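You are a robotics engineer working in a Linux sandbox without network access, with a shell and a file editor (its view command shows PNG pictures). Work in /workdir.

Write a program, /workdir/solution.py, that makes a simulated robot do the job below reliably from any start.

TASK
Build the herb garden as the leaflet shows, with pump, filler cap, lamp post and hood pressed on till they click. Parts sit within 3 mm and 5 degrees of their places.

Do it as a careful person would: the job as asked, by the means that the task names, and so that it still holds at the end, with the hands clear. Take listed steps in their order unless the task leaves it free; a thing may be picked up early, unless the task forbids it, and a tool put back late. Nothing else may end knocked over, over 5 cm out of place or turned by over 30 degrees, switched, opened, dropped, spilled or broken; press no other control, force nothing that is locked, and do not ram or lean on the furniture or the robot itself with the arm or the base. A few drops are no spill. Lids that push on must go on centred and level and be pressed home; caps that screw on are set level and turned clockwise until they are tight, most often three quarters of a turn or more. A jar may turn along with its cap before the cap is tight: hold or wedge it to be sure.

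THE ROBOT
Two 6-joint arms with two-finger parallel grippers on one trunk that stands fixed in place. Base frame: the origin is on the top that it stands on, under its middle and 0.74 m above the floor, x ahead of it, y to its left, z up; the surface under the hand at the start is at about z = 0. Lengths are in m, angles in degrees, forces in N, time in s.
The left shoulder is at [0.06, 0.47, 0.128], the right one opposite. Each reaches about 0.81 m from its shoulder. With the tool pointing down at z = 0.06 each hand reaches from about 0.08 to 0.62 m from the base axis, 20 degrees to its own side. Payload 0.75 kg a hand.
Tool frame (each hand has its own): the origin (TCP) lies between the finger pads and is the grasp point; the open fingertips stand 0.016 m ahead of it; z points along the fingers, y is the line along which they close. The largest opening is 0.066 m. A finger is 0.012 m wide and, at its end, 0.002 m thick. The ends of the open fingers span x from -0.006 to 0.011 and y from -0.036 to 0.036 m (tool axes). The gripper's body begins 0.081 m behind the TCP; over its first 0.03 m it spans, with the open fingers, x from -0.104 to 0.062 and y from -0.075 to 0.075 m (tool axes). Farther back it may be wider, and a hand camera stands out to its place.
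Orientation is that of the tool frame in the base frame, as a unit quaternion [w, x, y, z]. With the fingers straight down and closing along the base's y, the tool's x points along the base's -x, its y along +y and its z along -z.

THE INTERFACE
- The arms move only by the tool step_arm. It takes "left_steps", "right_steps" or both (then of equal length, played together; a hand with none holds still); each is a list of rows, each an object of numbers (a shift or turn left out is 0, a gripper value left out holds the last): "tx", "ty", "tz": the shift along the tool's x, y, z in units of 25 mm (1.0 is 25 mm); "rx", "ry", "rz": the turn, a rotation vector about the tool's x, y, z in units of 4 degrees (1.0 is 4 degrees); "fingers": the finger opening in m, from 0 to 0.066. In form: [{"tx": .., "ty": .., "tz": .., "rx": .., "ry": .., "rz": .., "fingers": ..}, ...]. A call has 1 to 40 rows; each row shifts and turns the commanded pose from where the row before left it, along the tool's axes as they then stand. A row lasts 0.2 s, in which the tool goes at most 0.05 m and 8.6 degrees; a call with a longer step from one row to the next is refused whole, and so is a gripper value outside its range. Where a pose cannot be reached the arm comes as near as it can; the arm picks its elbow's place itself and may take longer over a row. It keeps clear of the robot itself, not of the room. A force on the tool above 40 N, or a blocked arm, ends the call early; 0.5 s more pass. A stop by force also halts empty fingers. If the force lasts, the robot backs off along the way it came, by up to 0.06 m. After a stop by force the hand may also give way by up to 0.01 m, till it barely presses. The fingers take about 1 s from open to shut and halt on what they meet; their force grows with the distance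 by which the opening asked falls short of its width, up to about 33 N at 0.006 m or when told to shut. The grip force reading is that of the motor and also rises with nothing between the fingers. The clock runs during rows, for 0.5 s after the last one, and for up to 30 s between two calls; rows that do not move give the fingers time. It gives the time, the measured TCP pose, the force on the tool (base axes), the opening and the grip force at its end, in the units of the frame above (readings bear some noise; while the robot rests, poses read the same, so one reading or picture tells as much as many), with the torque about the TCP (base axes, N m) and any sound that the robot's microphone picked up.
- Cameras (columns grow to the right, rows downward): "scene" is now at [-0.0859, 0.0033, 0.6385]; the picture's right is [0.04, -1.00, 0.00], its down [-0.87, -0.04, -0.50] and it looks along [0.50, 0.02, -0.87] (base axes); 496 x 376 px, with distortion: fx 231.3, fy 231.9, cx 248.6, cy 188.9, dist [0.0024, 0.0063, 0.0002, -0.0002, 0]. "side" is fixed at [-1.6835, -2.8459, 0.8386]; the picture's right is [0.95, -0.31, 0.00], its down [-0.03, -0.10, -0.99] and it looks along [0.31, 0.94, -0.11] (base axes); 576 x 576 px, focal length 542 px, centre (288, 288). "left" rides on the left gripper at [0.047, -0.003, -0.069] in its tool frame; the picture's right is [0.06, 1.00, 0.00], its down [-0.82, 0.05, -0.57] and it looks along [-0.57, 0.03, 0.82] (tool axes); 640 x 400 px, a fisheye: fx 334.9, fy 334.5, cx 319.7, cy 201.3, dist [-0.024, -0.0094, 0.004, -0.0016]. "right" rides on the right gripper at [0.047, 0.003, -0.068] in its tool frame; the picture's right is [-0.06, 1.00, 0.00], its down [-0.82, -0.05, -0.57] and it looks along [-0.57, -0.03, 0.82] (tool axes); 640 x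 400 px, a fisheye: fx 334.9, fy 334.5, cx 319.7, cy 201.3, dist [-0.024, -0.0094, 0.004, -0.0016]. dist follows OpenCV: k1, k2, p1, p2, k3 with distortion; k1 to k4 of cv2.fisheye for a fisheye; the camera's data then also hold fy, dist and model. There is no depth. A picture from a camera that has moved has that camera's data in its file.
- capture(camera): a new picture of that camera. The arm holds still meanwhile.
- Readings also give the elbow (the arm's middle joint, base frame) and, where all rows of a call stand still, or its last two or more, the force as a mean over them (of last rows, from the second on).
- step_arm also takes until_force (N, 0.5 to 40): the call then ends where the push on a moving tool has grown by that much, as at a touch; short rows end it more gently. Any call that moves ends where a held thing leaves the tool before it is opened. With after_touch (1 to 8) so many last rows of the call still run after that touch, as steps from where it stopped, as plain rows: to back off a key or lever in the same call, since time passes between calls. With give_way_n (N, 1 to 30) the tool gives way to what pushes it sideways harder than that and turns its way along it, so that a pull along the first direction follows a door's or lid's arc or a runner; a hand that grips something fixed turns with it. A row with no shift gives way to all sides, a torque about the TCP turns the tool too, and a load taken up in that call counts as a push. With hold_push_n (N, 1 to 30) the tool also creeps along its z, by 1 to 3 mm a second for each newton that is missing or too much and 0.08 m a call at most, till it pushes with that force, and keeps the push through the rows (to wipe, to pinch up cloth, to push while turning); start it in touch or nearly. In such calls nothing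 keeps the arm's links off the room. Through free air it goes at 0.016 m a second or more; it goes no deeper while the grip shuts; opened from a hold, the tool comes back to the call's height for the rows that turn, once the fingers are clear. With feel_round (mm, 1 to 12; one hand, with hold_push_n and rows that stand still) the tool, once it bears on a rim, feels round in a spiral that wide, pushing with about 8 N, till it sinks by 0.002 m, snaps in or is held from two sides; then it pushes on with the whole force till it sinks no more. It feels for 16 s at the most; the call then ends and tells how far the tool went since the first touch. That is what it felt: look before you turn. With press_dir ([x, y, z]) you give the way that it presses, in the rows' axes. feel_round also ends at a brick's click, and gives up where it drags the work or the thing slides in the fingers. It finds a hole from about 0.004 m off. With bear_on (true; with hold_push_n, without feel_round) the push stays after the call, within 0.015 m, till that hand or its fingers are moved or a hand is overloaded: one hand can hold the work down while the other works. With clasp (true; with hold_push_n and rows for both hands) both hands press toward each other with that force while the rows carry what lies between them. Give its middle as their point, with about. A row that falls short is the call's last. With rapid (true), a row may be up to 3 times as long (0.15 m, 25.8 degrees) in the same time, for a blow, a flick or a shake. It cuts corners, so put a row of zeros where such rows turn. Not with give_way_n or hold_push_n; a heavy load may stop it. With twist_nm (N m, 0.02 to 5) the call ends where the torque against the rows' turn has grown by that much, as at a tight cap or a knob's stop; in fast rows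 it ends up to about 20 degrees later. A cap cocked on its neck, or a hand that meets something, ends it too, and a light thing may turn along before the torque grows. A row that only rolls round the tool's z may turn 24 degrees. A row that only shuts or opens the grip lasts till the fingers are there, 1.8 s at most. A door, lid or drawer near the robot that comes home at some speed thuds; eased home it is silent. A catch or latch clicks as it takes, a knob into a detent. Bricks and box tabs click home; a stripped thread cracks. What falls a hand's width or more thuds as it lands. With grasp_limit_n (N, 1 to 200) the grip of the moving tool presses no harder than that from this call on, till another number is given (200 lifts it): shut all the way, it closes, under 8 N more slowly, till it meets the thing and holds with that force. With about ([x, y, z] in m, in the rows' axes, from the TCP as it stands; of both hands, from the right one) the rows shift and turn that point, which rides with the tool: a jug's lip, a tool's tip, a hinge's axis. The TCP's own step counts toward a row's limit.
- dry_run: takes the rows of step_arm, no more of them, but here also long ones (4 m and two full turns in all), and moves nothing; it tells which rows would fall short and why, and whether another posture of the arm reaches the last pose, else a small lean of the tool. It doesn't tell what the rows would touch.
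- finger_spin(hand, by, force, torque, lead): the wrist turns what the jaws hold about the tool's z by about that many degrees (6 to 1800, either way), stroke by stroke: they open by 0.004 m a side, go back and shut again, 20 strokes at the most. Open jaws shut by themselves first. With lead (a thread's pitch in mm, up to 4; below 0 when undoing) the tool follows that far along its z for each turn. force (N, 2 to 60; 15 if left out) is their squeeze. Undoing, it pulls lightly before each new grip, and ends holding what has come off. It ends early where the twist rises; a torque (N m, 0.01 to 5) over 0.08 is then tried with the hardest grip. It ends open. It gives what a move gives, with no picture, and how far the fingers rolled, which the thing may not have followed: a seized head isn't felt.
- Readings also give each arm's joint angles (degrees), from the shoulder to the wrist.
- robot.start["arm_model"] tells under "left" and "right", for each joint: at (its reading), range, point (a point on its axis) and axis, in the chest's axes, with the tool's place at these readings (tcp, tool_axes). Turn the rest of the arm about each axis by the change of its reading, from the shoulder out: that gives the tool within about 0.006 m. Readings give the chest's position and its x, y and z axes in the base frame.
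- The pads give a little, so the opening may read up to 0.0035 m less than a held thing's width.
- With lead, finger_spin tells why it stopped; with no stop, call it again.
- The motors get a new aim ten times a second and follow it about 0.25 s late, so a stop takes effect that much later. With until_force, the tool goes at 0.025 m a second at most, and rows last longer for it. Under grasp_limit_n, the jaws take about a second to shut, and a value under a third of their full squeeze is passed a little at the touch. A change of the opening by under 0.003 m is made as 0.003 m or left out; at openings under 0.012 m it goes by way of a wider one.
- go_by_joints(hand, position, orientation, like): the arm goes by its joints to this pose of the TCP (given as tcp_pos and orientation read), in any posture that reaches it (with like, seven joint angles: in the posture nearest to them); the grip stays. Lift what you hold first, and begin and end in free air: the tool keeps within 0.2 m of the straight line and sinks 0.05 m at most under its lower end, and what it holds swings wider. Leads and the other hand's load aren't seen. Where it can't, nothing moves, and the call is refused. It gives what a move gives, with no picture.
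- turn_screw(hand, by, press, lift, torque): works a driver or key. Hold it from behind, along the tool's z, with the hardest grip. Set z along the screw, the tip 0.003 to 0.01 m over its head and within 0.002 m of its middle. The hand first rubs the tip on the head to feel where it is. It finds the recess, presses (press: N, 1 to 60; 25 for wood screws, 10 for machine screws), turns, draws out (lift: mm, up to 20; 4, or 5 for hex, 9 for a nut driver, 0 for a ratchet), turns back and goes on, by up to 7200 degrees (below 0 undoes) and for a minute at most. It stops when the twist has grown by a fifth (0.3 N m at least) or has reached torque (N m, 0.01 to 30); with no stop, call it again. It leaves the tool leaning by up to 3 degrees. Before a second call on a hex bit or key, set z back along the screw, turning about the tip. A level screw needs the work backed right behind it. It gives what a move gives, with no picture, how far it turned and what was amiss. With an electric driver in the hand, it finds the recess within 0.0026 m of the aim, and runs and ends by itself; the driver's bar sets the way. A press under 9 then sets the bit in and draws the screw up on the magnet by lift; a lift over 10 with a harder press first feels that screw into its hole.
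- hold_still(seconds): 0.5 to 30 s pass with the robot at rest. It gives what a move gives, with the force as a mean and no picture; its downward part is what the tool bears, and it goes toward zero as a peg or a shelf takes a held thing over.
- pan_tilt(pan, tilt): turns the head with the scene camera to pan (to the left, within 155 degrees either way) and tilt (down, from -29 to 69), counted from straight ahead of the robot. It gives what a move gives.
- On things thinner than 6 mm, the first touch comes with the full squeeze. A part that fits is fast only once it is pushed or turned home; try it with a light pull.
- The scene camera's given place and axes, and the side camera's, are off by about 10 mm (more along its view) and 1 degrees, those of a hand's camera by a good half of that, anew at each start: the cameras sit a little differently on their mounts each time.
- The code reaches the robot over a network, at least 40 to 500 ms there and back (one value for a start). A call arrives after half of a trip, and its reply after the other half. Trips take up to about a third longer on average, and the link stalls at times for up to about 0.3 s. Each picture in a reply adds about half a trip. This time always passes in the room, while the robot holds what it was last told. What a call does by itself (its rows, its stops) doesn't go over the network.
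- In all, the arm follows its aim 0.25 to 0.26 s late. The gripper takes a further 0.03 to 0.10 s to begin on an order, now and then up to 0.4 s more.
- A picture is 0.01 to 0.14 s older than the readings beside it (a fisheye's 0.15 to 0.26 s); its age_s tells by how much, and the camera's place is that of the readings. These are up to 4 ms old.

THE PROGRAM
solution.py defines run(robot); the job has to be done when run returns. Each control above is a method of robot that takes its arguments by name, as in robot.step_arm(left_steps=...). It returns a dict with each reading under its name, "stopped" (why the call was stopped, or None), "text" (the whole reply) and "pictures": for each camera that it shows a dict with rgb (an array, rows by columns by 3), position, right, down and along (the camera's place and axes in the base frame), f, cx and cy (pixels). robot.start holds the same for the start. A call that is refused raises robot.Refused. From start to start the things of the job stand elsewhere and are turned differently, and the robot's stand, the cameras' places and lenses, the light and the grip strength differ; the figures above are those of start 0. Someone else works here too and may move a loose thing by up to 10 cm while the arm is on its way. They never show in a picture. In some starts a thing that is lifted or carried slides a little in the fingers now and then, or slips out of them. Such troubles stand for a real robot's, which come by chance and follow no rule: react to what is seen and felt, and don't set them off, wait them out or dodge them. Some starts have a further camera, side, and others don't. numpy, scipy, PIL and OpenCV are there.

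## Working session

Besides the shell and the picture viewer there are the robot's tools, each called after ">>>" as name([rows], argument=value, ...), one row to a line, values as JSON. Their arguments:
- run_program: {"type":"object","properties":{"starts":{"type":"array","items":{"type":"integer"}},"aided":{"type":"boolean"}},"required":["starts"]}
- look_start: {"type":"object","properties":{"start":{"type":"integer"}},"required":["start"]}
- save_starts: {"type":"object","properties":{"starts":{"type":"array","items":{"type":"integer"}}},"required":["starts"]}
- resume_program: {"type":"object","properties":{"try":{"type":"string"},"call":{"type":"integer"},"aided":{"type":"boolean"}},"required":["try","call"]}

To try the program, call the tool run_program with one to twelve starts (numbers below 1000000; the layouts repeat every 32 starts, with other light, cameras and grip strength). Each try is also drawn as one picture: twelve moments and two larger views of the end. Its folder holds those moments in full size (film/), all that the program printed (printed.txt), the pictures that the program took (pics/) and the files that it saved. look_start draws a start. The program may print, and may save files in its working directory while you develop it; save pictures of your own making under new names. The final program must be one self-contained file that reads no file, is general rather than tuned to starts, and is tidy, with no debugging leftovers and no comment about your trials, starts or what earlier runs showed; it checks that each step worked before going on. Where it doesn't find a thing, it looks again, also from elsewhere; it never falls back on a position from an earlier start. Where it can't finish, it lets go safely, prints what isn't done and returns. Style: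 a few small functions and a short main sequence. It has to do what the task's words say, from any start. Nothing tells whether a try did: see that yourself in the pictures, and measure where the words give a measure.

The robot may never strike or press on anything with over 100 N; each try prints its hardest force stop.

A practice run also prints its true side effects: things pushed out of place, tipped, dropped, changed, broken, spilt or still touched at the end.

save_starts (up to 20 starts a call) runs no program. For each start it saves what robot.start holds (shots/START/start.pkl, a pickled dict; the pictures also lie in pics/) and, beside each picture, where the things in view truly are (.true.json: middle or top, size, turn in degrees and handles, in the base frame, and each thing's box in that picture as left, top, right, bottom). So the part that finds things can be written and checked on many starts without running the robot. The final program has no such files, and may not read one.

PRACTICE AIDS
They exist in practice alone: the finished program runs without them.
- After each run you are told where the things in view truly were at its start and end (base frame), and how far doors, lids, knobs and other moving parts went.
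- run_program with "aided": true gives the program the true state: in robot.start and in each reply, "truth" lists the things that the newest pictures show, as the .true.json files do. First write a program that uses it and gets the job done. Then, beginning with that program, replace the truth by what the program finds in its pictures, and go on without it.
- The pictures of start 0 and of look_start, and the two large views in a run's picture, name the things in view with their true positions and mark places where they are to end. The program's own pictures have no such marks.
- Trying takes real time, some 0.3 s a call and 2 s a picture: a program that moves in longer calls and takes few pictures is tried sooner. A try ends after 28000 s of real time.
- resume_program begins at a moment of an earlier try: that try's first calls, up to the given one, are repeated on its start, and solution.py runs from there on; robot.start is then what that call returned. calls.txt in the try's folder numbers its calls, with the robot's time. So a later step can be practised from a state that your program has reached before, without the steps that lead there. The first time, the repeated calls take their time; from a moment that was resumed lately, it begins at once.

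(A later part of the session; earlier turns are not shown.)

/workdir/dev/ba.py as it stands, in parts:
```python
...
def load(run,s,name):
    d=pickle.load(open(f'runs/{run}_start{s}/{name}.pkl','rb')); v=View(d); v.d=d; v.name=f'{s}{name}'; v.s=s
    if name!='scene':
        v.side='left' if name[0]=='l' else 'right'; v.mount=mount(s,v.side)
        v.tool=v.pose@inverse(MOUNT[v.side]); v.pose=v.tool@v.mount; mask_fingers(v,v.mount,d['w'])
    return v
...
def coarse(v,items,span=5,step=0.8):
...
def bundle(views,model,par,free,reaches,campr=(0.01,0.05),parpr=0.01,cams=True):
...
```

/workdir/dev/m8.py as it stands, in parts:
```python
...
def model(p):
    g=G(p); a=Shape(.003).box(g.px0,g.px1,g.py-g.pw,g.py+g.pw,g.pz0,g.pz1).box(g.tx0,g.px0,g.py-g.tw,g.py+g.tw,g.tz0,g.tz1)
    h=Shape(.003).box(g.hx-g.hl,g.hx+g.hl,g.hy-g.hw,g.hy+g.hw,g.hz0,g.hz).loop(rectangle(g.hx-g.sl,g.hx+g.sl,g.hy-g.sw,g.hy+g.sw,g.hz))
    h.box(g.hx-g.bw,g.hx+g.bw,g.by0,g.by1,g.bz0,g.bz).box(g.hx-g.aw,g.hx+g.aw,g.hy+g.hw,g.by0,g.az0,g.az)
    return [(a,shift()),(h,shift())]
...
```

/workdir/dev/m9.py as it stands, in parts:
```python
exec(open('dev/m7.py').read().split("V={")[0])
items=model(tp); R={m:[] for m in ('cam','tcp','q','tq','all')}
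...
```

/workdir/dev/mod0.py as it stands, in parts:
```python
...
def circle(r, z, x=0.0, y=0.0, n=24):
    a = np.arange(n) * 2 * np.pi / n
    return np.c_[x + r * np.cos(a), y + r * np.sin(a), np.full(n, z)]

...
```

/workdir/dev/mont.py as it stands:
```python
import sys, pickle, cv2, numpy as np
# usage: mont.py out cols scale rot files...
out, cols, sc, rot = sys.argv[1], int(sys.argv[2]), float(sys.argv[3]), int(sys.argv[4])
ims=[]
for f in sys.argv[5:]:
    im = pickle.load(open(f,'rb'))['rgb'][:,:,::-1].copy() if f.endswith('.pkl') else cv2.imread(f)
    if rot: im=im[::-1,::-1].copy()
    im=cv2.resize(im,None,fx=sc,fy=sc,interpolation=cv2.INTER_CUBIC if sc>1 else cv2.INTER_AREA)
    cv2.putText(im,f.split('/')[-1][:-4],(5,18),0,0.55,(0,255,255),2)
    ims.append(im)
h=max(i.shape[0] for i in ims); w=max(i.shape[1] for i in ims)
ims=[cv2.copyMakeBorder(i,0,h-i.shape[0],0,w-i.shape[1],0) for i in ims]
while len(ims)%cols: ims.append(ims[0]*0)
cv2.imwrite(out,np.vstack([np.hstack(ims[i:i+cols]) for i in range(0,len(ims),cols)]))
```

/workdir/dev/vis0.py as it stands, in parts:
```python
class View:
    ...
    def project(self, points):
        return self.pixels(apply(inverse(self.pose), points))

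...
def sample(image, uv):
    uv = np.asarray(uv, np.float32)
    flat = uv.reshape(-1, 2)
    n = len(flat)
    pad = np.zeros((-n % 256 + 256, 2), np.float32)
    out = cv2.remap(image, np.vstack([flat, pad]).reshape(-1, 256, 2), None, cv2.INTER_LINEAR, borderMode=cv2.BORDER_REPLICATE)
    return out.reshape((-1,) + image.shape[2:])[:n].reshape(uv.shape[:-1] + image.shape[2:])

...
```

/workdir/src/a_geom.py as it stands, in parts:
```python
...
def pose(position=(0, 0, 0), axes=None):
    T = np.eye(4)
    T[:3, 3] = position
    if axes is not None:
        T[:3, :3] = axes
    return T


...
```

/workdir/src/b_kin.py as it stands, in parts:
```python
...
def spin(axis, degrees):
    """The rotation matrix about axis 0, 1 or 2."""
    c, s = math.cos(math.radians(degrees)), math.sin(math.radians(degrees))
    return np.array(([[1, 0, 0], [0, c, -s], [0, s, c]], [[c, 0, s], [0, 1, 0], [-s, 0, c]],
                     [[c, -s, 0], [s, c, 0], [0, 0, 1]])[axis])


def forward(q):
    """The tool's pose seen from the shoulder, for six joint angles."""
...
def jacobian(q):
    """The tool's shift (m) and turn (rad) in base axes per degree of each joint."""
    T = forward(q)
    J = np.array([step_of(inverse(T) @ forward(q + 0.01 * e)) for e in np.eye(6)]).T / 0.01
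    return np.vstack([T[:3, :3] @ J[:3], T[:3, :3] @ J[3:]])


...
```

```bash
cd /workdir; cat > dev/f1.py <<'E'
import pickle,sys
exec(open('src/a_geom.py').read()); exec(open('src/b_kin.py').read())
np.set_printoptions(precision=2,suppress=True,linewidth=200)
D={}
for st in (0,4,16):
    log=pickle.load(open(f'runs/005_start{st}/log.pkl','rb'))
    for s in ('left','right'): D[st,s]=[l for l in log if l[0]==s]
if __name__=='__main__':
  L=D[0,'left']
  for a,b in list(zip(L,L[1:]))[:40]:
    q=(b[3]+b[4])/2; p=(a[3]+a[4])/2
    print(b[1][:3],'dcmd',b[2]-a[2],'dq',q-p,'e',b[2]-q,b[6] or '')
  print({l[7].split('head pan')[1][20:] for L in D.values() for l in L if len(l[7].split('head pan')[1])>25})
E
python3 dev/f1.py | cut -c1-220 | head -60
```

```text
sti dcmd [0. 0. 0. 0. 0. 0.] dq [-0.1   0.01  0.01 -0.    0.02 -0.05] e [-0.17 -1.28  0.2  -0.18 -0.4   0.07] 
sma dcmd [ 0.71 -0.58 -0.28 -0.61  0.77 -0.29] dq [ 0.43 -0.47  0.02 -0.59  0.26  0.07] e [ 0.11 -1.39 -0.1  -0.2   0.1  -0.29] 
sma dcmd [-0.33 -0.82 -1.25  0.23  0.69  1.12] dq [-0.3  -1.1  -0.51  0.47  0.61  0.35] e [ 0.09 -1.11 -0.84 -0.44  0.18  0.47] 
sma dcmd [ 0.19  2.02  0.69  0.4  -0.59 -0.57] dq [ 0.17  0.89 -0.02 -0.03 -0.07  0.04] e [ 0.11  0.02 -0.13 -0.01 -0.33 -0.14] 
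sma dcmd [ 0.14 -0.86  1.54  0.19  0.84 -0.71] dq [ 0.02  0.08  1.11  0.3   0.36 -0.98] e [ 0.23 -0.92  0.3  -0.13  0.15  0.13] 
sma dcmd [-0.1  -2.27  1.27  1.07  1.19  1.17] dq [ 0.03 -1.89  1.54  0.88  0.77  1.12] e [ 0.1  -1.3   0.03  0.06  0.57  0.17] 
sma dcmd [-1.09 -2.1   1.52 -0.89 -0.65 -0.84] dq [-0.55 -1.82  1.18 -0.54  0.03 -0.18] e [-0.44 -1.58  0.37 -0.29 -0.11 -0.5 ] 
sma dcmd [ 0.75  0.23  0.46 -0.88 -1.06 -0.67] dq [ 0.24 -0.08  0.41 -0.71 -0.59 -0.78] e [ 0.07 -1.27  0.42 -0.45 -0.58 -0.38] 
big dcmd [-37.06  40.4  -57.4   31.26  35.11 -23.  ] dq [-36.74  39.2  -55.79  30.59  34.16 -23.18] e [-0.25 -0.07 -1.19  0.22  0.37 -0.2 ] 
sti dcmd [0. 0. 0. 0. 0. 0.] dq [-0.01  0.09 -0.1  -0.    0.02 -0.01] e [-0.24 -0.16 -1.08  0.22  0.35 -0.19] 
sma dcmd [-0.59  1.98  0.99 -1.13 -0.31  0.52] dq [-0.59  1.91 -0.04 -0.83  0.01  0.21] e [-0.25 -0.08 -0.05 -0.08  0.03  0.12] 
sma dcmd [-0.6   1.81 -1.17  0.68  0.37 -1.2 ] dq [-0.77  1.92 -0.3   0.52  0.21 -1.01] e [-0.08 -0.18 -0.91  0.07  0.19 -0.07] 
sma dcmd [ 1.04  1.51  1.35  0.42 -0.19 -0.47] dq [ 0.77  1.4   0.41  0.35 -0.1  -0.43] e [ 0.19 -0.08  0.02  0.14  0.11 -0.11] 
sma dcmd [-1.04 -0.49 -0.59  0.65 -0.43  0.35] dq [-0.69  0.09 -0.27  0.57 -0.05  0.27] e [-0.16 -0.66 -0.29  0.21 -0.27 -0.03] 
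sma dcmd [ 0.33  1.16 -1.77  1.08 -0.65 -0.77] dq [ 0.18  1.12 -1.78  0.92 -0.2  -0.43] e [-0.01 -0.62 -0.28  0.37 -0.73 -0.36] 
sma dcmd [ 0.92  1.19 -1.04 -0.3   0.28  0.66] dq [ 0.8   0.99 -0.8   0.04 -0.19  0.19] e [ 0.11 -0.43 -0.52  0.03 -0.26  0.11] 
sma dcmd [ 0.66  0.58  1.22 -0.59  0.36  0.59] dq [ 0.64  0.31  0.52 -0.61 -0.01  0.67] e [ 0.13 -0.16  0.17  0.06  0.11  0.04] 
big dcmd [ 45.66  -7.26   3.75 -24.25 -31.28  88.38] dq [ 45.69  -5.09   4.09 -23.94 -30.7   88.28] e [ 0.1  -2.33 -0.17 -0.26 -0.48  0.14] 
sti dcmd [0. 0. 0. 0. 0. 0.] dq [ 0.11 -0.05  0.04  0.01 -0.05  0.16] e [-0.   -2.29 -0.21 -0.27 -0.43 -0.02] 
sma dcmd [-1.17  2.2  -0.62 -0.79  0.79 -0.21] dq [-0.92  0.1   0.01 -0.71  0.24 -0.1 ] e [-0.26 -0.19 -0.83 -0.35  0.12 -0.13] 
sma dcmd [-0.56  2.22  1.53  0.64  0.48  0.49] dq [-0.7   1.99  0.84  0.44  0.51  0.12] e [-0.11  0.04 -0.15 -0.15  0.09  0.24] 
sma dcmd [-0.56 -1.6  -1.55  0.73  0.61 -0.96] dq [-0.56 -0.   -0.3   0.68  0.33 -0.71] e [-0.11 -1.56 -1.39 -0.1   0.37 -0.01] 
sma dcmd [-0.52 -1.55 -1.39 -0.39 -0.83 -0.61] dq [-0.5  -0.99 -1.72 -0.5  -0.08 -0.41] e [-0.14 -2.13 -1.06  0.01 -0.38 -0.21] 
sma dcmd [-0.39 -0.44 -0.17  0.37 -0.13 -0.27] dq [-0.23 -0.47 -0.14  0.1  -0.51 -0.02] e [-0.3  -2.1  -1.1   0.28  0.   -0.46] 
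sma dcmd [-0.75 -1.73 -0.9   0.42  0.96 -0.45] dq [-0.79 -1.93 -0.29  0.54  0.34 -0.37] e [-0.27 -1.89 -1.7   0.16  0.62 -0.54] 
sma dcmd [ 0.22 -1.03  0.98  1.02  0.61  0.65] dq [-0.01 -0.9  -0.18  0.88  0.92  0.37] e [-0.04 -2.03 -0.54  0.3   0.31 -0.26] 
big dcmd [-26.83  -5.62  20.51  12.97 -14.58 -85.75] dq [-26.6   -5.3   19.58  12.96 -13.72 -85.42] e [-0.27 -2.34  0.38  0.31 -0.55 -0.59] 
sti dcmd [0. 0. 0. 0. 0. 0.] dq [ 0.   -0.06  0.07 -0.04  0.03  0.01] e [-0.27 -2.29  0.32  0.35 -0.59 -0.6 ] 
sma dcmd [-0.3   1.51  0.86 -0.45  0.11  0.77] dq [-0.51 -0.03  1.07  0.02 -0.17 -0.08] e [-0.06 -0.75  0.11 -0.12 -0.3   0.25] 
sma dcmd [ 0.15  1.36 -0.52  0.55  0.68  0.35] dq [0.06 0.68 0.18 0.29 0.13 0.77] e [ 0.03 -0.07 -0.59  0.13  0.25 -0.18] 
sma dcmd [ 0.91 -0.54 -1.15  0.22 -0.34  0.74] dq [ 0.82  0.01 -0.69  0.1   0.02  0.32] e [ 0.12 -0.61 -1.05  0.25 -0.11  0.24] 
sma dcmd [-0.43 -0.69  1.18  0.84 -0.55 -1.01] dq [-0.01 -0.01  0.32  0.46 -0.65 -0.09] e [-0.3  -1.3  -0.2   0.63 -0.01 -0.68] 
sma dcmd [-0.48 -2.35  0.68  1.05 -0.59 -0.49] dq [-0.66 -1.59  0.76  1.57 -0.6  -0.87] e [-0.12 -2.06 -0.28  0.11  0.   -0.3 ] 
sma dcmd [ 0.75  1.2  -0.56 -0.7   0.59 -0.92] dq [ 0.39 -0.03  0.02 -0.41  0.31 -1.06] e [ 0.24 -0.84 -0.85 -0.18  0.28 -0.16] 
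sma dcmd [ 0.45  1.27  0.4   0.39 -0.47 -1.  ] dq [ 0.61  0.52  0.04 -0.01 -0.33 -0.8 ] e [ 0.08 -0.09 -0.49  0.22  0.14 -0.37] 
big dcmd [21.33 -7.97 -2.36  5.53 46.05 24.19] dq [21.37 -6.08 -2.29  5.47 46.08 23.9 ] e [ 0.05 -1.99 -0.56  0.27  0.11 -0.07] 
sti dcmd [0. 0. 0. 0. 0. 0.] dq [ 0.03 -0.19 -0.07 -0.01 -0.02  0.04] e [ 0.01 -1.8  -0.49  0.28  0.13 -0.11] 
sma dcmd [-0.67 -1.68 -1.78 -1.15 -0.66  0.34] dq [-0.44 -1.44 -1.62 -0.8  -0.21  0.24] e [-0.22 -2.04 -0.65 -0.06 -0.32 -0.01] 
sma dcmd [-1.1  -0.31  1.63  0.65  0.13 -1.08] dq [-1.2  -0.48  0.51  0.37 -0.01 -1.05] e [-0.12 -1.86  0.47  0.21 -0.18 -0.04] 
sma dcmd [-1.04  1.53 -0.94  0.33  0.56 -1.17] dq [-1.1  -0.07  0.1   0.51  0.1  -1.01] e [-0.06 -0.26 -0.57  0.03  0.28 -0.21] 
{'hardest press of base, trunk or arm so far: 47 N\nstops so far: 1', 'hardest press of base, trunk or arm so far: 47 N\nstops so far: 1\nstopped in row 28 (left hand): the arm was blocked (upper arm on something outside
```

```bash
cd /workdir; cat > dev/f2.py <<'E'
__name__='x'; exec(open('dev/f1.py').read())
for k,L in D.items():
    for i,l in enumerate(L):
        if l[6]: print(k,i,'from',L[i-1][2],forward(L[i-1][2])[:3,3],'to',l[2],forward(l[2])[:3,3],'at',l[3],forward(l[3])[:3,3],l[5],l[6]); print(l[7].split('head pan')[1])
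E
python3 dev/f2.py; grep -n -i "stop" runs/005_start*/calls.txt | head; head -5 runs/005_start0/calls.txt
```

```text
(0, 'left') 90 from [-44.65  28.7   61.03   5.85  76.91   4.69] [ 0.4  -0.37  0.04] to [-57.07 -25.9  122.41   5.    58.61  15.95] [ 0.18 -0.25  0.08] at [-58.5 -22.  121.2   7.   59.2  13.9] [ 0.18 -0.26  0.07] [-1.3   3.2  -2.5  -0.01 -0.01 -0.03] stopped in row 28 (left hand): the arm was blocked (upper arm on something outside); the commanded pose is now the measured one
, tilt: [2.6, 60.0]
hardest press of base, trunk or arm so far: 47 N
stops so far: 1
stopped in row 28 (left hand): the arm was blocked (upper arm on something outside); the commanded pose is now the measured one
(0, 'right') 90 from [ 49.24  10.86  83.28  -9.54  64.73 -27.26] [0.34 0.35 0.08] to [ 1.78 14.19 76.56  6.01 93.34 15.21] [0.42 0.03 0.07] at [ 2.1 14.7 76.9  6.  93.4 15.1] [0.42 0.04 0.07] [-1.6   0.5  -0.6   0.02 -0.08 -0.01] stopped in row 28 (left hand): the arm was blocked (upper arm on something outside); the commanded pose is now the measured one
, tilt: [2.6, 60.0]
hardest press of base, trunk or arm so far: 47 N
stops so far: 1
stopped in row 28 (left hand): the arm was blocked (upper arm on something outside); the commanded pose is now the measured one
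1 1.3 s go_by_joints
2 2.4 s go_by_joints
3 7.9 s step_arm
4 9.4 s step_arm
5 10.4 s step_arm
```

```bash
cd /workdir; ls shots/*/pics/000_side.png | wc -l; python3 - <<'E'
import cv2,glob,numpy as np
ims=[]
for s in range(32):
    im=cv2.imread(f'shots/{s}/pics/000_side.png')
    if im is None: continue
    im=im.copy(); cv2.putText(im,str(s),(5,20),0,0.7,(0,255,255),2); ims.append(cv2.resize(im,(384,384),interpolation=cv2.INTER_AREA))
print(len(ims)); ims=ims[:12]
cv2.imwrite('tmp/a.png',np.vstack([np.hstack(ims[i:i+4]) for i in range(0,len(ims)//4*4,4)]))
ims=[]
for s in range(12):
    im=cv2.imread(f'shots/{s}/pics/000_scene.png').copy(); cv2.putText(im,str(s),(5,20),0,0.7,(0,255,255),2); ims.append(cv2.resize(im,(448,340)))
cv2.imwrite('tmp/b.png',np.vstack([np.hstack(ims[i:i+4]) for i in range(0,12,4)]))
E
```

```text
32
32
```

View /workdir/tmp/a.png

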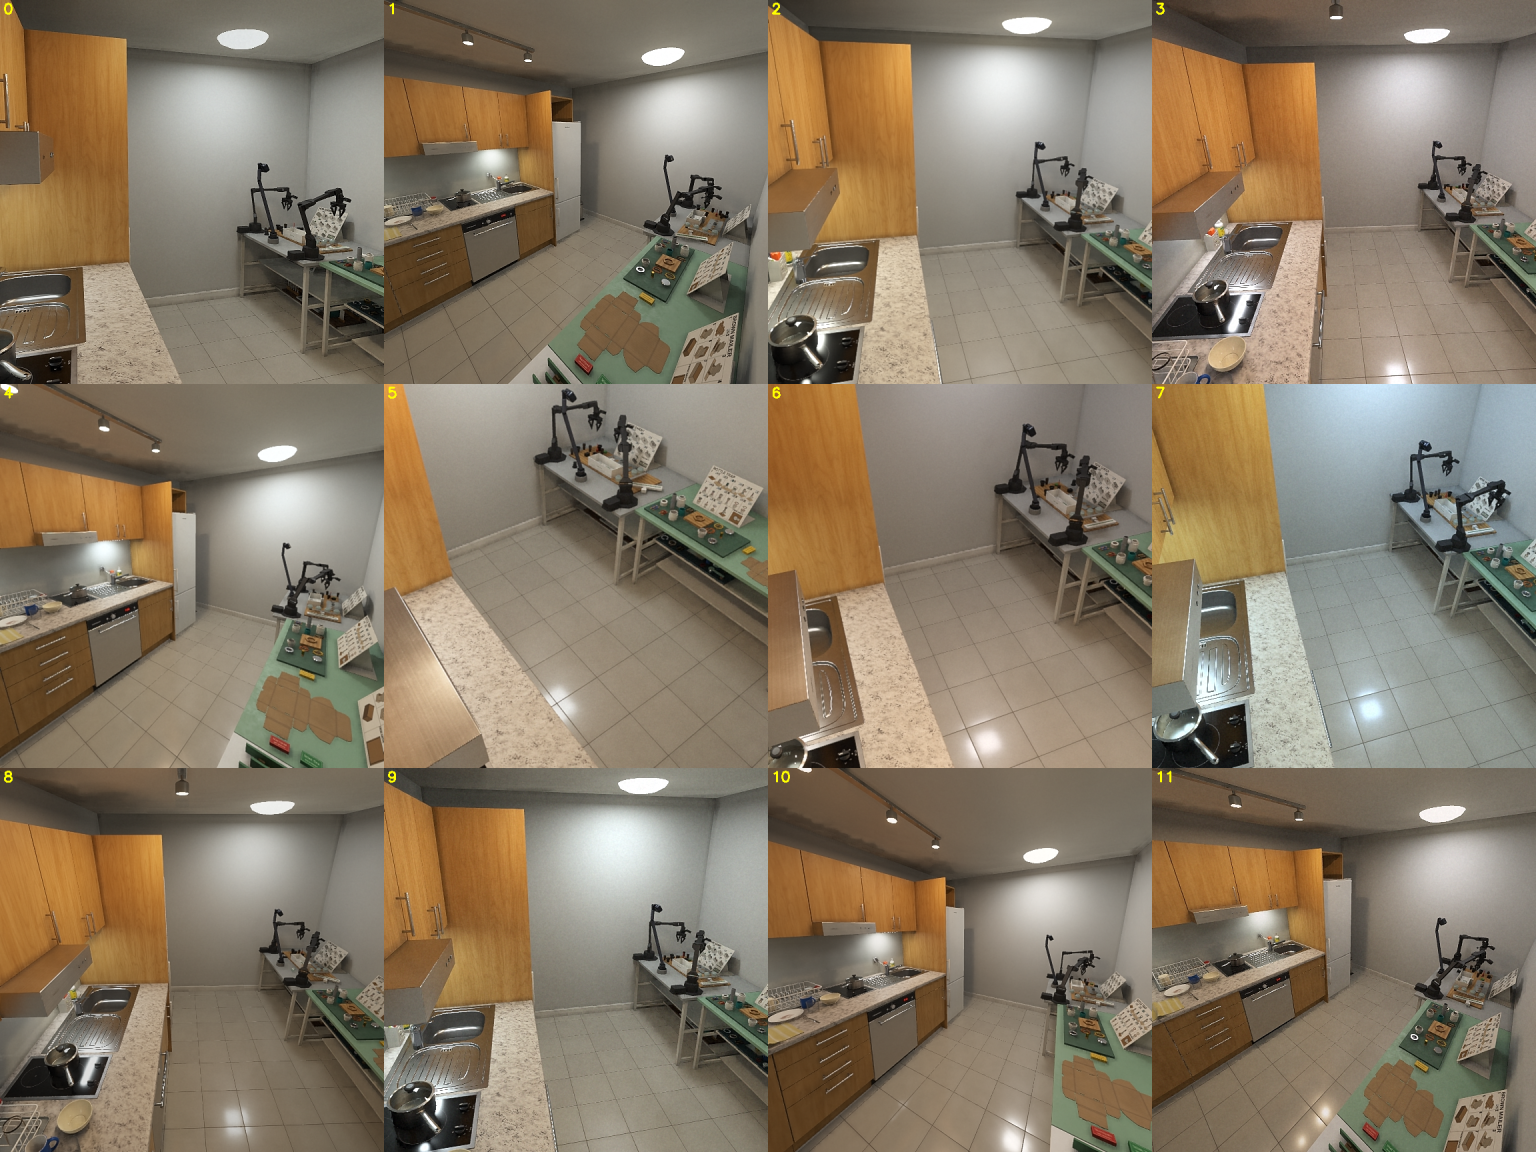

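View /workdir/tmp/b.png

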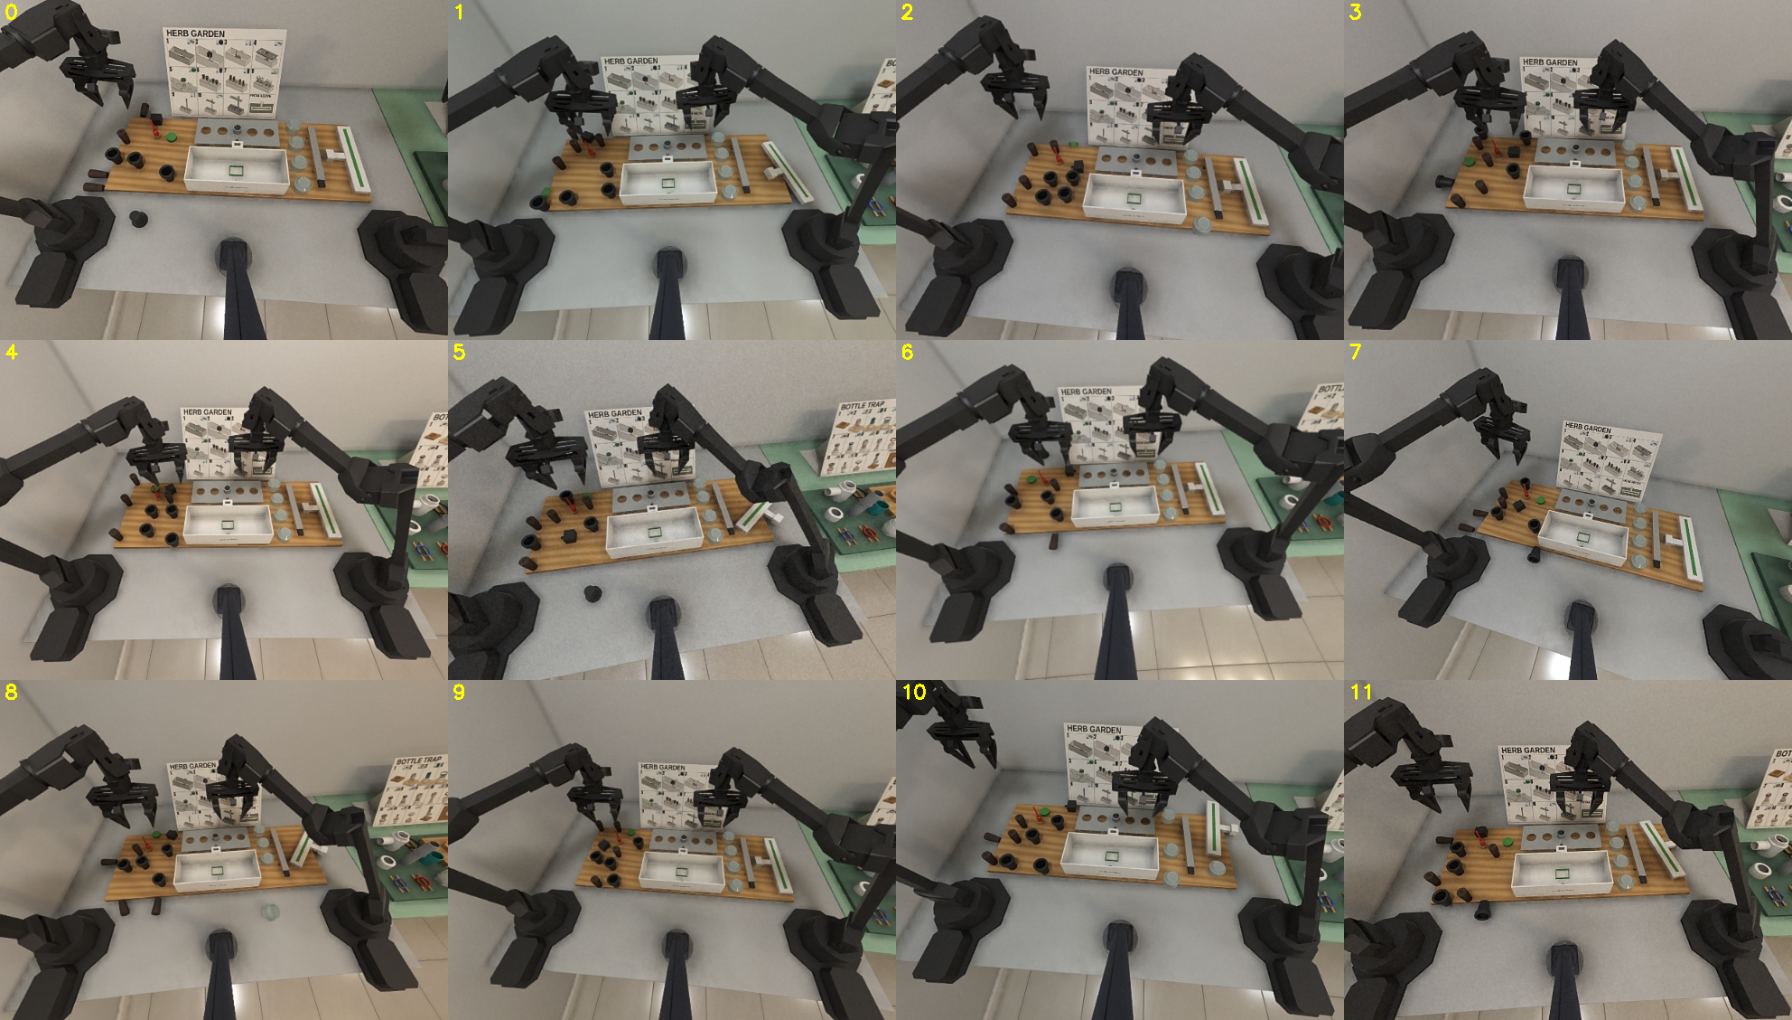

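```bash
cd /workdir; cat > dev/m10.py <<'E'
exec(open('dev/m7.py').read().split("V={")[0])
ims=[]
for s in (0,4):
    v=load('004',s,'scene'); coarse(v,model(tp),3,0.5); bundle([v],model,dict(tp),[],[6,4,3,2,2]); print(v.q,v.pose[:3,3])
    xs=np.arange(0.85,-0.25,-0.0015); ys=np.arange(0.75,-0.75,-0.0015)
    P=np.stack(np.meshgrid(xs,ys,[0.0],indexing='ij'),-1)[:,:,0]
    im=sample(v.rgb,v.project(P))[:,:,::-1].copy(); im=np.clip((im/255.)**0.7*255,0,255).astype(np.uint8)
    for x in np.arange(-0.2,0.81,0.1): r=int((0.85-x)/0.0015); cv2.line(im,(0,r),(1000,r),(0,255,255),1); cv2.putText(im,'%.1f'%x,(0,r),0,0.4,(0,0,255))
    for y in np.arange(-0.7,0.71,0.1): c=int((0.75-y)/0.0015); cv2.line(im,(c,0),(c,1000),(0,255,255),1); cv2.putText(im,'%.1f'%y,(c,12),0,0.4,(0,0,255))
    ims.append(im)
cv2.imwrite('tmp/a.png',np.vstack(ims))
E
python3 dev/m10.py; python3 dev/mont.py tmp/b.png 2 1.6 0 runs/005_start0/film/$(ls runs/005_start0/film | sed -n 3p) runs/005_start0/film/$(ls runs/005_start0/film | sed -n 5p) runs/005_start0/film/$(ls runs/005_start0/film | sed -n 7p) runs/005_start0/film/$(ls runs/005_start0/film | sed -n 9p); ls runs/005_start0/film
```

```text
med 0.68 
(1042, 0.69) [-0.08  0.02  0.64]
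med 0.68 
(1033, 0.7) [-0.08  0.01  0.64]
00_0s.png
01_14s.png
02_30s.png
03_48s.png
04_66s.png
05_80s.png
06_109s.png
07_129s.png
08_145s.png
09_163s.png
10_187s.png
11_202s.png
```

View /workdir/tmp/a.png

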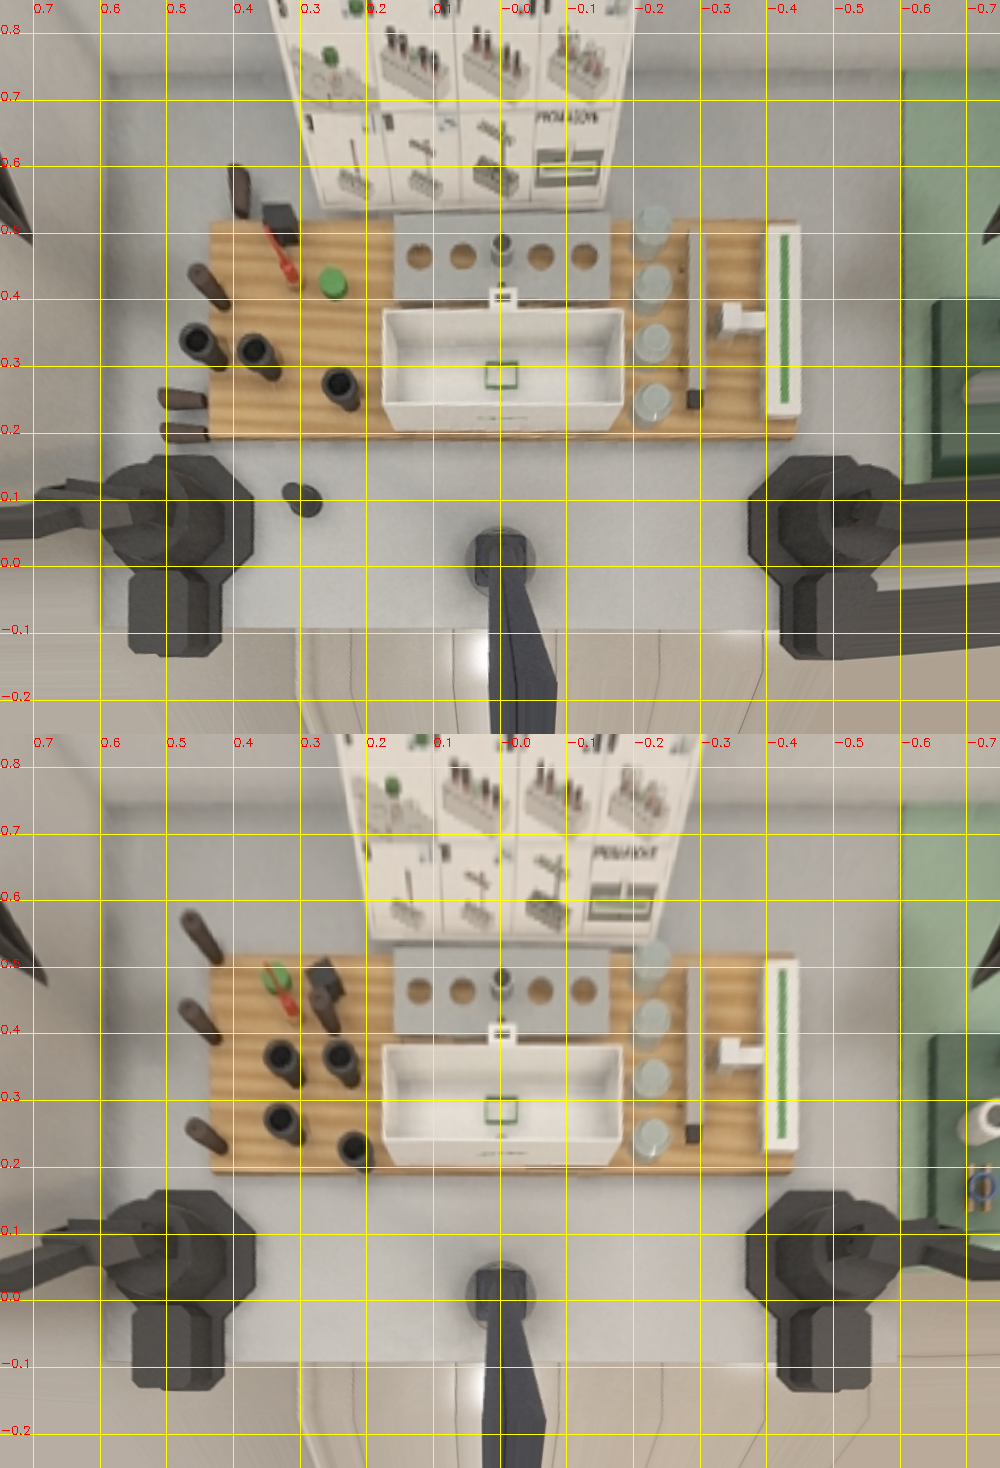

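View /workdir/tmp/b.png

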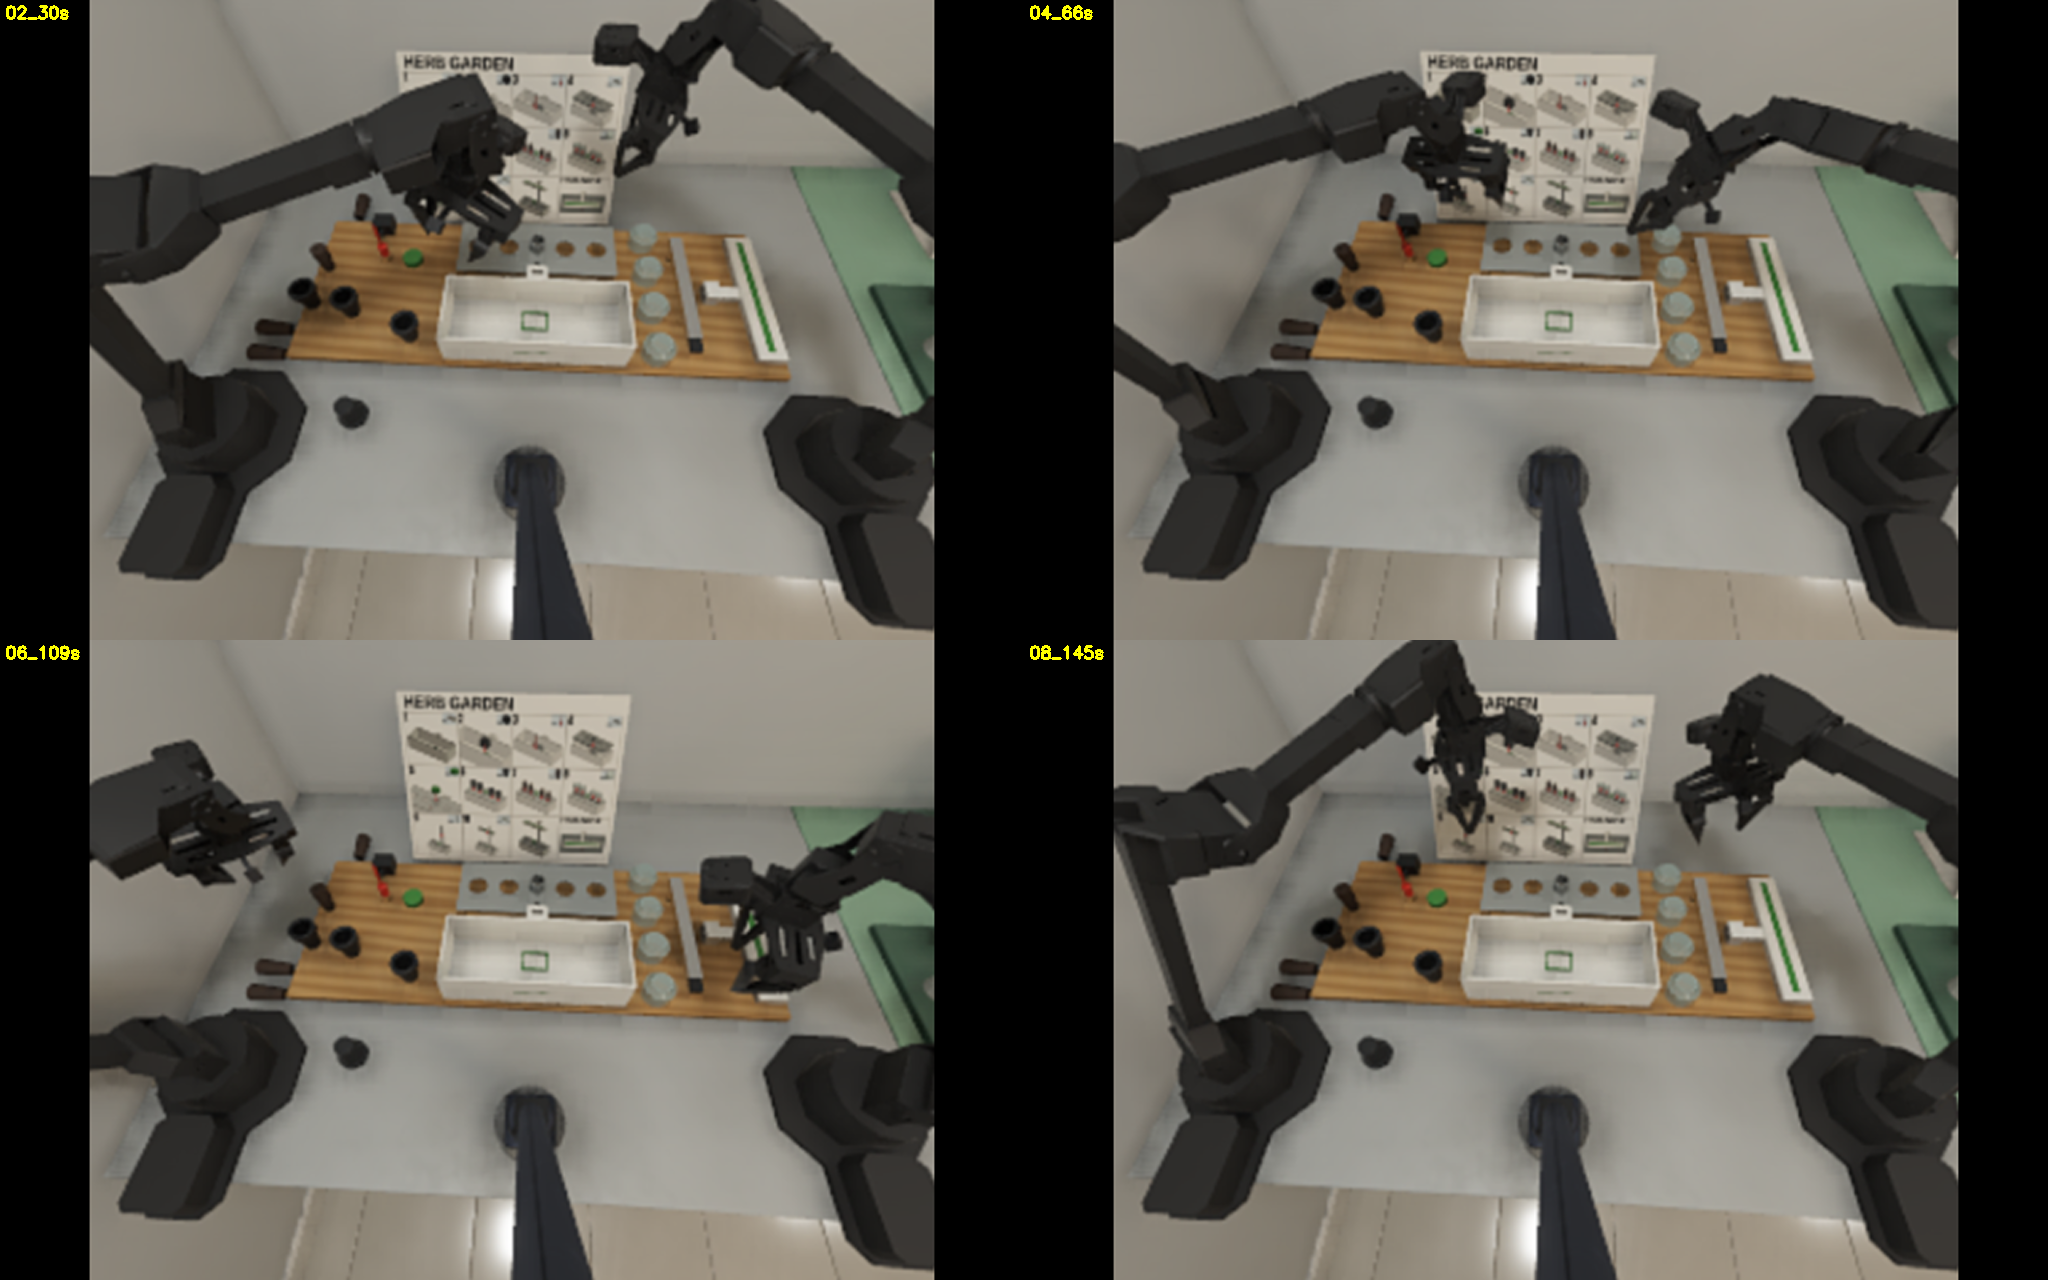

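```bash
cd /workdir; cat > dev/f3.py <<'E'
__name__='x'; exec(open('dev/f1.py').read())
def grav(q):
    a=np.radians(q); e=0.306*np.sin(a[1]+0.196); f=0.3*np.cos(a[1]+a[2]-np.pi/2); h=(spin(2,q[0]).T@forward(q)[:3,2])*0.2
    return e,f,h[0],h[1]
R=[]
for k,L in D.items():
    if k[0]==0: L=L[:89]
    for a,b in zip(L,L[1:]):
        q=(b[3]+b[4])/2; p=(a[3]+a[4])/2
        R.append((list(D).index(k),b[1],b[2]-q,q-p,jacobian(q).T@b[5]*57.3,grav(q),b[2]-a[2],b[3]-b[4]))
key=np.array([r[0] for r in R]); kind=np.array([r[1] for r in R]); E,DQ,TAU,G,DC,DD=[np.array([r[i] for r in R]) for i in (2,3,4,5,6,7)]
print('joint vs tcp reading',DD.std(0))
for j in range(6):
    k=np.polyfit(TAU[:,j],E[:,j],1); print('J',j,'e per Nm',k,'res',(E[:,j]-np.polyval(k,TAU[:,j])).std().round(2),'e std',E[:,j].std().round(2))
    for sg in (1,-1):
      for kd in ('big','small'):
        m=(DQ[:,j]*sg>0.3)&(kind==kd); A=np.c_[np.ones(m.sum()),G[m]]; c=np.linalg.lstsq(A,E[m,j],rcond=None)[0]; r=E[m,j]-A@c
        ct=np.linalg.lstsq(A,TAU[m,j],rcond=None)[0]; rt=TAU[m,j]-A@ct
        print('  ',sg,kd,m.sum(),'mean %.2f std %.2f'%(E[m,j].mean(),E[m,j].std()),'coef',c,'res %.2f'%r.std(),'tau %.2f res %.2f corr %.2f'%(TAU[m,j].mean(),rt.std(),np.corrcoef(r,rt)[0,1]),'by arm',np.array([r[key[m]==i].mean() for i in range(6)]))
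E
python3 dev/f3.py
```

```text
joint vs tcp reading [0.04 0.05 0.07 0.06 0.07 0.09]
J 0 e per Nm [-0.15  0.02] res 0.2 e std 0.2
   1 big 31 mean 0.20 std 0.16 coef [-4.55 -0.7  16.14  0.93 -0.59] res 0.14 tau -0.05 res 0.24 corr 0.14 by arm [-0.13 -0.04 -0.02 -0.05  0.04  0.12]
   1 small 155 mean 0.18 std 0.13 coef [ 0.87 -0.04 -2.29 -0.39 -0.23] res 0.13 tau -0.05 res 0.25 corr 0.00 by arm [-0.06  0.04 -0.08 -0.06  0.05  0.06]
   -1 big 31 mean -0.14 std 0.12 coef [-0.02 -0.23 -0.42  0.85  0.69] res 0.11 tau 0.04 res 0.21 corr -0.08 by arm [-0.06 -0.    0.01 -0.05  0.03  0.09]
   -1 small 168 mean -0.14 std 0.13 coef [-0.6  -0.17  1.59 -0.04  0.01] res 0.13 tau 0.06 res 0.22 corr 0.00 by arm [-0.08 -0.02  0.01 -0.04  0.03  0.09]
J 1 e per Nm [-0.45 -1.02] res 0.88 e std 0.91
   1 big 32 mean -0.15 std 0.26 coef [-6.03 -0.49 20.05 -1.06  0.56] res 0.24 tau 0.24 res 0.38 corr 0.18 by arm [-0.06 -0.03  0.24 -0.07 -0.25  0.01]
   1 small 117 mean -0.11 std 0.27 coef [-2.11 -1.37  7.28 -1.42  0.99] res 0.24 tau -0.02 res 0.50 corr -0.18 by arm [ 0.   -0.12  0.22 -0.05 -0.03 -0.04]
   -1 big 29 mean -1.87 std 0.36 coef [-3.89 -2.87  7.37 -1.66  0.49] res 0.28 tau -0.04 res 0.31 corr 0.25 by arm [-0.17 -0.03  0.39 -0.02 -0.11  0.02]
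   -1 small 119 mean -2.01 std 0.40 coef [-0.83 -4.58 -2.8  -0.79 -0.15] res 0.22 tau 0.32 res 0.39 corr -0.14 by arm [ 0.14 -0.08  0.06 -0.05 -0.09  0.01]
J 2 e per Nm [-0.38 -0.4 ] res 0.35 e std 0.5
   1 big 30 mean 0.06 std 0.23 coef [-3.32 -1.43 11.58  0.44 -0.04] res 0.20 tau -0.97 res 0.44 corr -0.35 by arm [-0.    0.04 -0.29  0.06  0.05  0.07]
   1 small 142 mean 0.02 std 0.30 coef [ 0.6  -1.19 -1.7   1.12 -0.11] res 0.27 tau -0.88 res 0.40 corr -0.05 by arm [-0.04  0.21 -0.26  0.03  0.    0.07]
   -1 big 31 mean -0.86 std 0.43 coef [  9.92  -1.79 -35.59   0.63  -0.08] res 0.41 tau 1.16 res 0.36 corr -0.29 by arm [ 0.1   0.04 -0.4   0.17  0.28 -0.05]
   -1 small 165 mean -0.78 std 0.32 coef [  7.31   0.59 -27.43  -0.8   -0.29] res 0.29 tau 0.81 res 0.46 corr -0.16 by arm [-0.06  0.16 -0.18  0.03  0.02  0.06]
J 3 e per Nm [-0.25 -0.01] res 0.23 e std 0.23
   1 big 34 mean 0.16 std 0.17 coef [ 2.29 -0.2  -7.33 -0.47  2.48] res 0.14 tau -0.05 res 0.10 corr -0.05 by arm [ 0.15  0.09 -0.1  -0.04 -0.03 -0.02]
   1 small 160 mean 0.13 std 0.18 coef [-0.26  0.37  1.12 -0.04  2.01] res 0.16 tau -0.03 res 0.11 corr -0.06 by arm [ 0.08 -0.01 -0.05  0.07 -0.06  0.  ]
   -1 big 27 mean -0.26 std 0.17 coef [-0.66  0.78  1.33 -0.53  2.64] res 0.14 tau -0.04 res 0.09 corr 0.17 by arm [ 0.05  0.07  0.02  0.04 -0.13 -0.03]
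   -1 small 175 mean -0.13 std 0.18 coef [ 0.68  0.24 -2.86  0.03  2.5 ] res 0.15 tau 0.03 res 0.13 corr -0.07 by arm [ 0.12 -0.   -0.01  0.01 -0.08 -0.02]
J 4 e per Nm [-0.01 -0.02] res 0.31 e std 0.31
   1 big 29 mean 0.29 std 0.31 coef [ 19.01   0.18 -62.9   -1.91  -2.31] res 0.25 tau 0.33 res 0.45 corr -0.13 by arm [-0.12 -0.05  0.37 -0.08 -0.09 -0.06]
   1 small 141 mean 0.16 std 0.26 coef [-1.85 -0.42  7.   -1.22  0.03] res 0.25 tau -0.06 res 0.51 corr -0.09 by arm [ 0.09 -0.15  0.17  0.02 -0.05 -0.07]
   -1 big 31 mean -0.32 std 0.16 coef [-0.3  -0.44  0.26 -1.19 -0.97] res 0.14 tau -0.22 res 0.59 corr -0.14 by arm [-0.07  0.2   0.01  0.05 -0.08 -0.07]
   -1 small 136 mean -0.18 std 0.23 coef [-0.49  0.53  0.91 -0.08 -0.07] res 0.22 tau -0.09 res 0.56 corr 0.05 by arm [ 0.12 -0.08  0.14 -0.02 -0.07 -0.11]
J 5 e per Nm [-1.8   0.01] res 0.27 e std 0.27
   1 big 26 mean 0.26 std 0.28 coef [-1.75 -0.56  6.78  1.87 -1.65] res 0.26 tau -0.01 res 0.02 corr -0.21 by arm [-0.17  0.06  0.01 -0.12  0.03  0.1 ]
   1 small 158 mean 0.16 std 0.20 coef [-0.45 -0.48  2.26 -0.7  -0.01] res 0.19 tau -0.00 res 0.02 corr -0.03 by arm [-0.11  0.09 -0.03 -0.01 -0.02  0.06]
   -1 big 35 mean -0.18 std 0.19 coef [ 2.46 -0.82 -8.61  0.37 -0.06] res 0.18 tau 0.00 res 0.02 corr -0.16 by arm [-0.12 -0.03  0.12 -0.03 -0.07  0.12]
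   -1 small 164 mean -0.14 std 0.20 coef [-2.08 -0.11  6.6   0.08 -0.37] res 0.19 tau 0.01 res 0.02 corr -0.08 by arm [-0.12  0.03  0.04 -0.08 -0.03  0.16]
```

```bash
cd /workdir; cat >> dev/f3.py <<'E'
print()
grp=np.cumsum(kind=='big')+1000*key
import itertools
im=np.full((1200,1800,3),255,np.uint8)
for j in range(6):
    m=(np.abs(DQ[:,j])>0.3)&(kind=='small'); sg=np.sign(DQ[:,j]); g=grp*2+(sg>0)
    r=E[:,j].copy(); x=np.abs(DQ[:,j]); X_=np.c_[DC*1.0,np.sign(DC)]; Xc=X_.copy(); n=0
    for u in np.unique(g[m]):
        k=m&(g==u); r[k]-=r[k].mean(); Xc[k]-=Xc[k].mean(0); n+=1
    print(j,'within-group std',np.sqrt((r[m]**2).sum()/(m.sum()-n)).round(3),'coef on dcmd',np.linalg.lstsq(Xc[m],r[m],rcond=None)[0])
    for col,kk in enumerate((1,2,4)):
      for i in np.flatnonzero(key==kk):
        t=i-np.flatnonzero(key==kk)[0]; c=(0,0,255) if DQ[i,j]>0.3 else (255,0,0) if DQ[i,j]<-0.3 else (180,180,180)
        cv2.circle(im,(col*600+10+t*5,int(j*200+100-(E[i,j]-E[:,j].mean())*(60 if j in(1,2) else 130))),4 if kind[i]=='big' else 2,c,-1)
    cv2.line(im,(0,j*200),(1800,j*200),(0,0,0))
cv2.imwrite('tmp/a.png',im)
E
python3 dev/f3.py | tail -7
```

```text
0 within-group std 0.108 coef on dcmd [ 0.14  0.01  0.   -0.02 -0.    0.05 -0.   -0.01 -0.01  0.02  0.   -0.03]
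1 within-group std 0.158 coef on dcmd [ 0.05  0.03  0.06 -0.07  0.1  -0.   -0.01  0.   -0.06  0.04 -0.07  0.01]
2 within-group std 0.218 coef on dcmd [-0.05  0.01  0.04  0.05 -0.12  0.01  0.04 -0.02  0.22 -0.07  0.06 -0.01]
3 within-group std 0.138 coef on dcmd [-0.02 -0.01  0.02  0.2   0.01  0.04  0.02  0.01 -0.02  0.03 -0.   -0.03]
4 within-group std 0.188 coef on dcmd [-0.05 -0.   -0.01 -0.02  0.29 -0.01  0.04  0.03  0.03  0.04 -0.09  0.02]
5 within-group std 0.18 coef on dcmd [ 0.06  0.02 -0.05 -0.08 -0.04  0.17 -0.06 -0.04  0.05  0.06  0.03  0.1 ]
```

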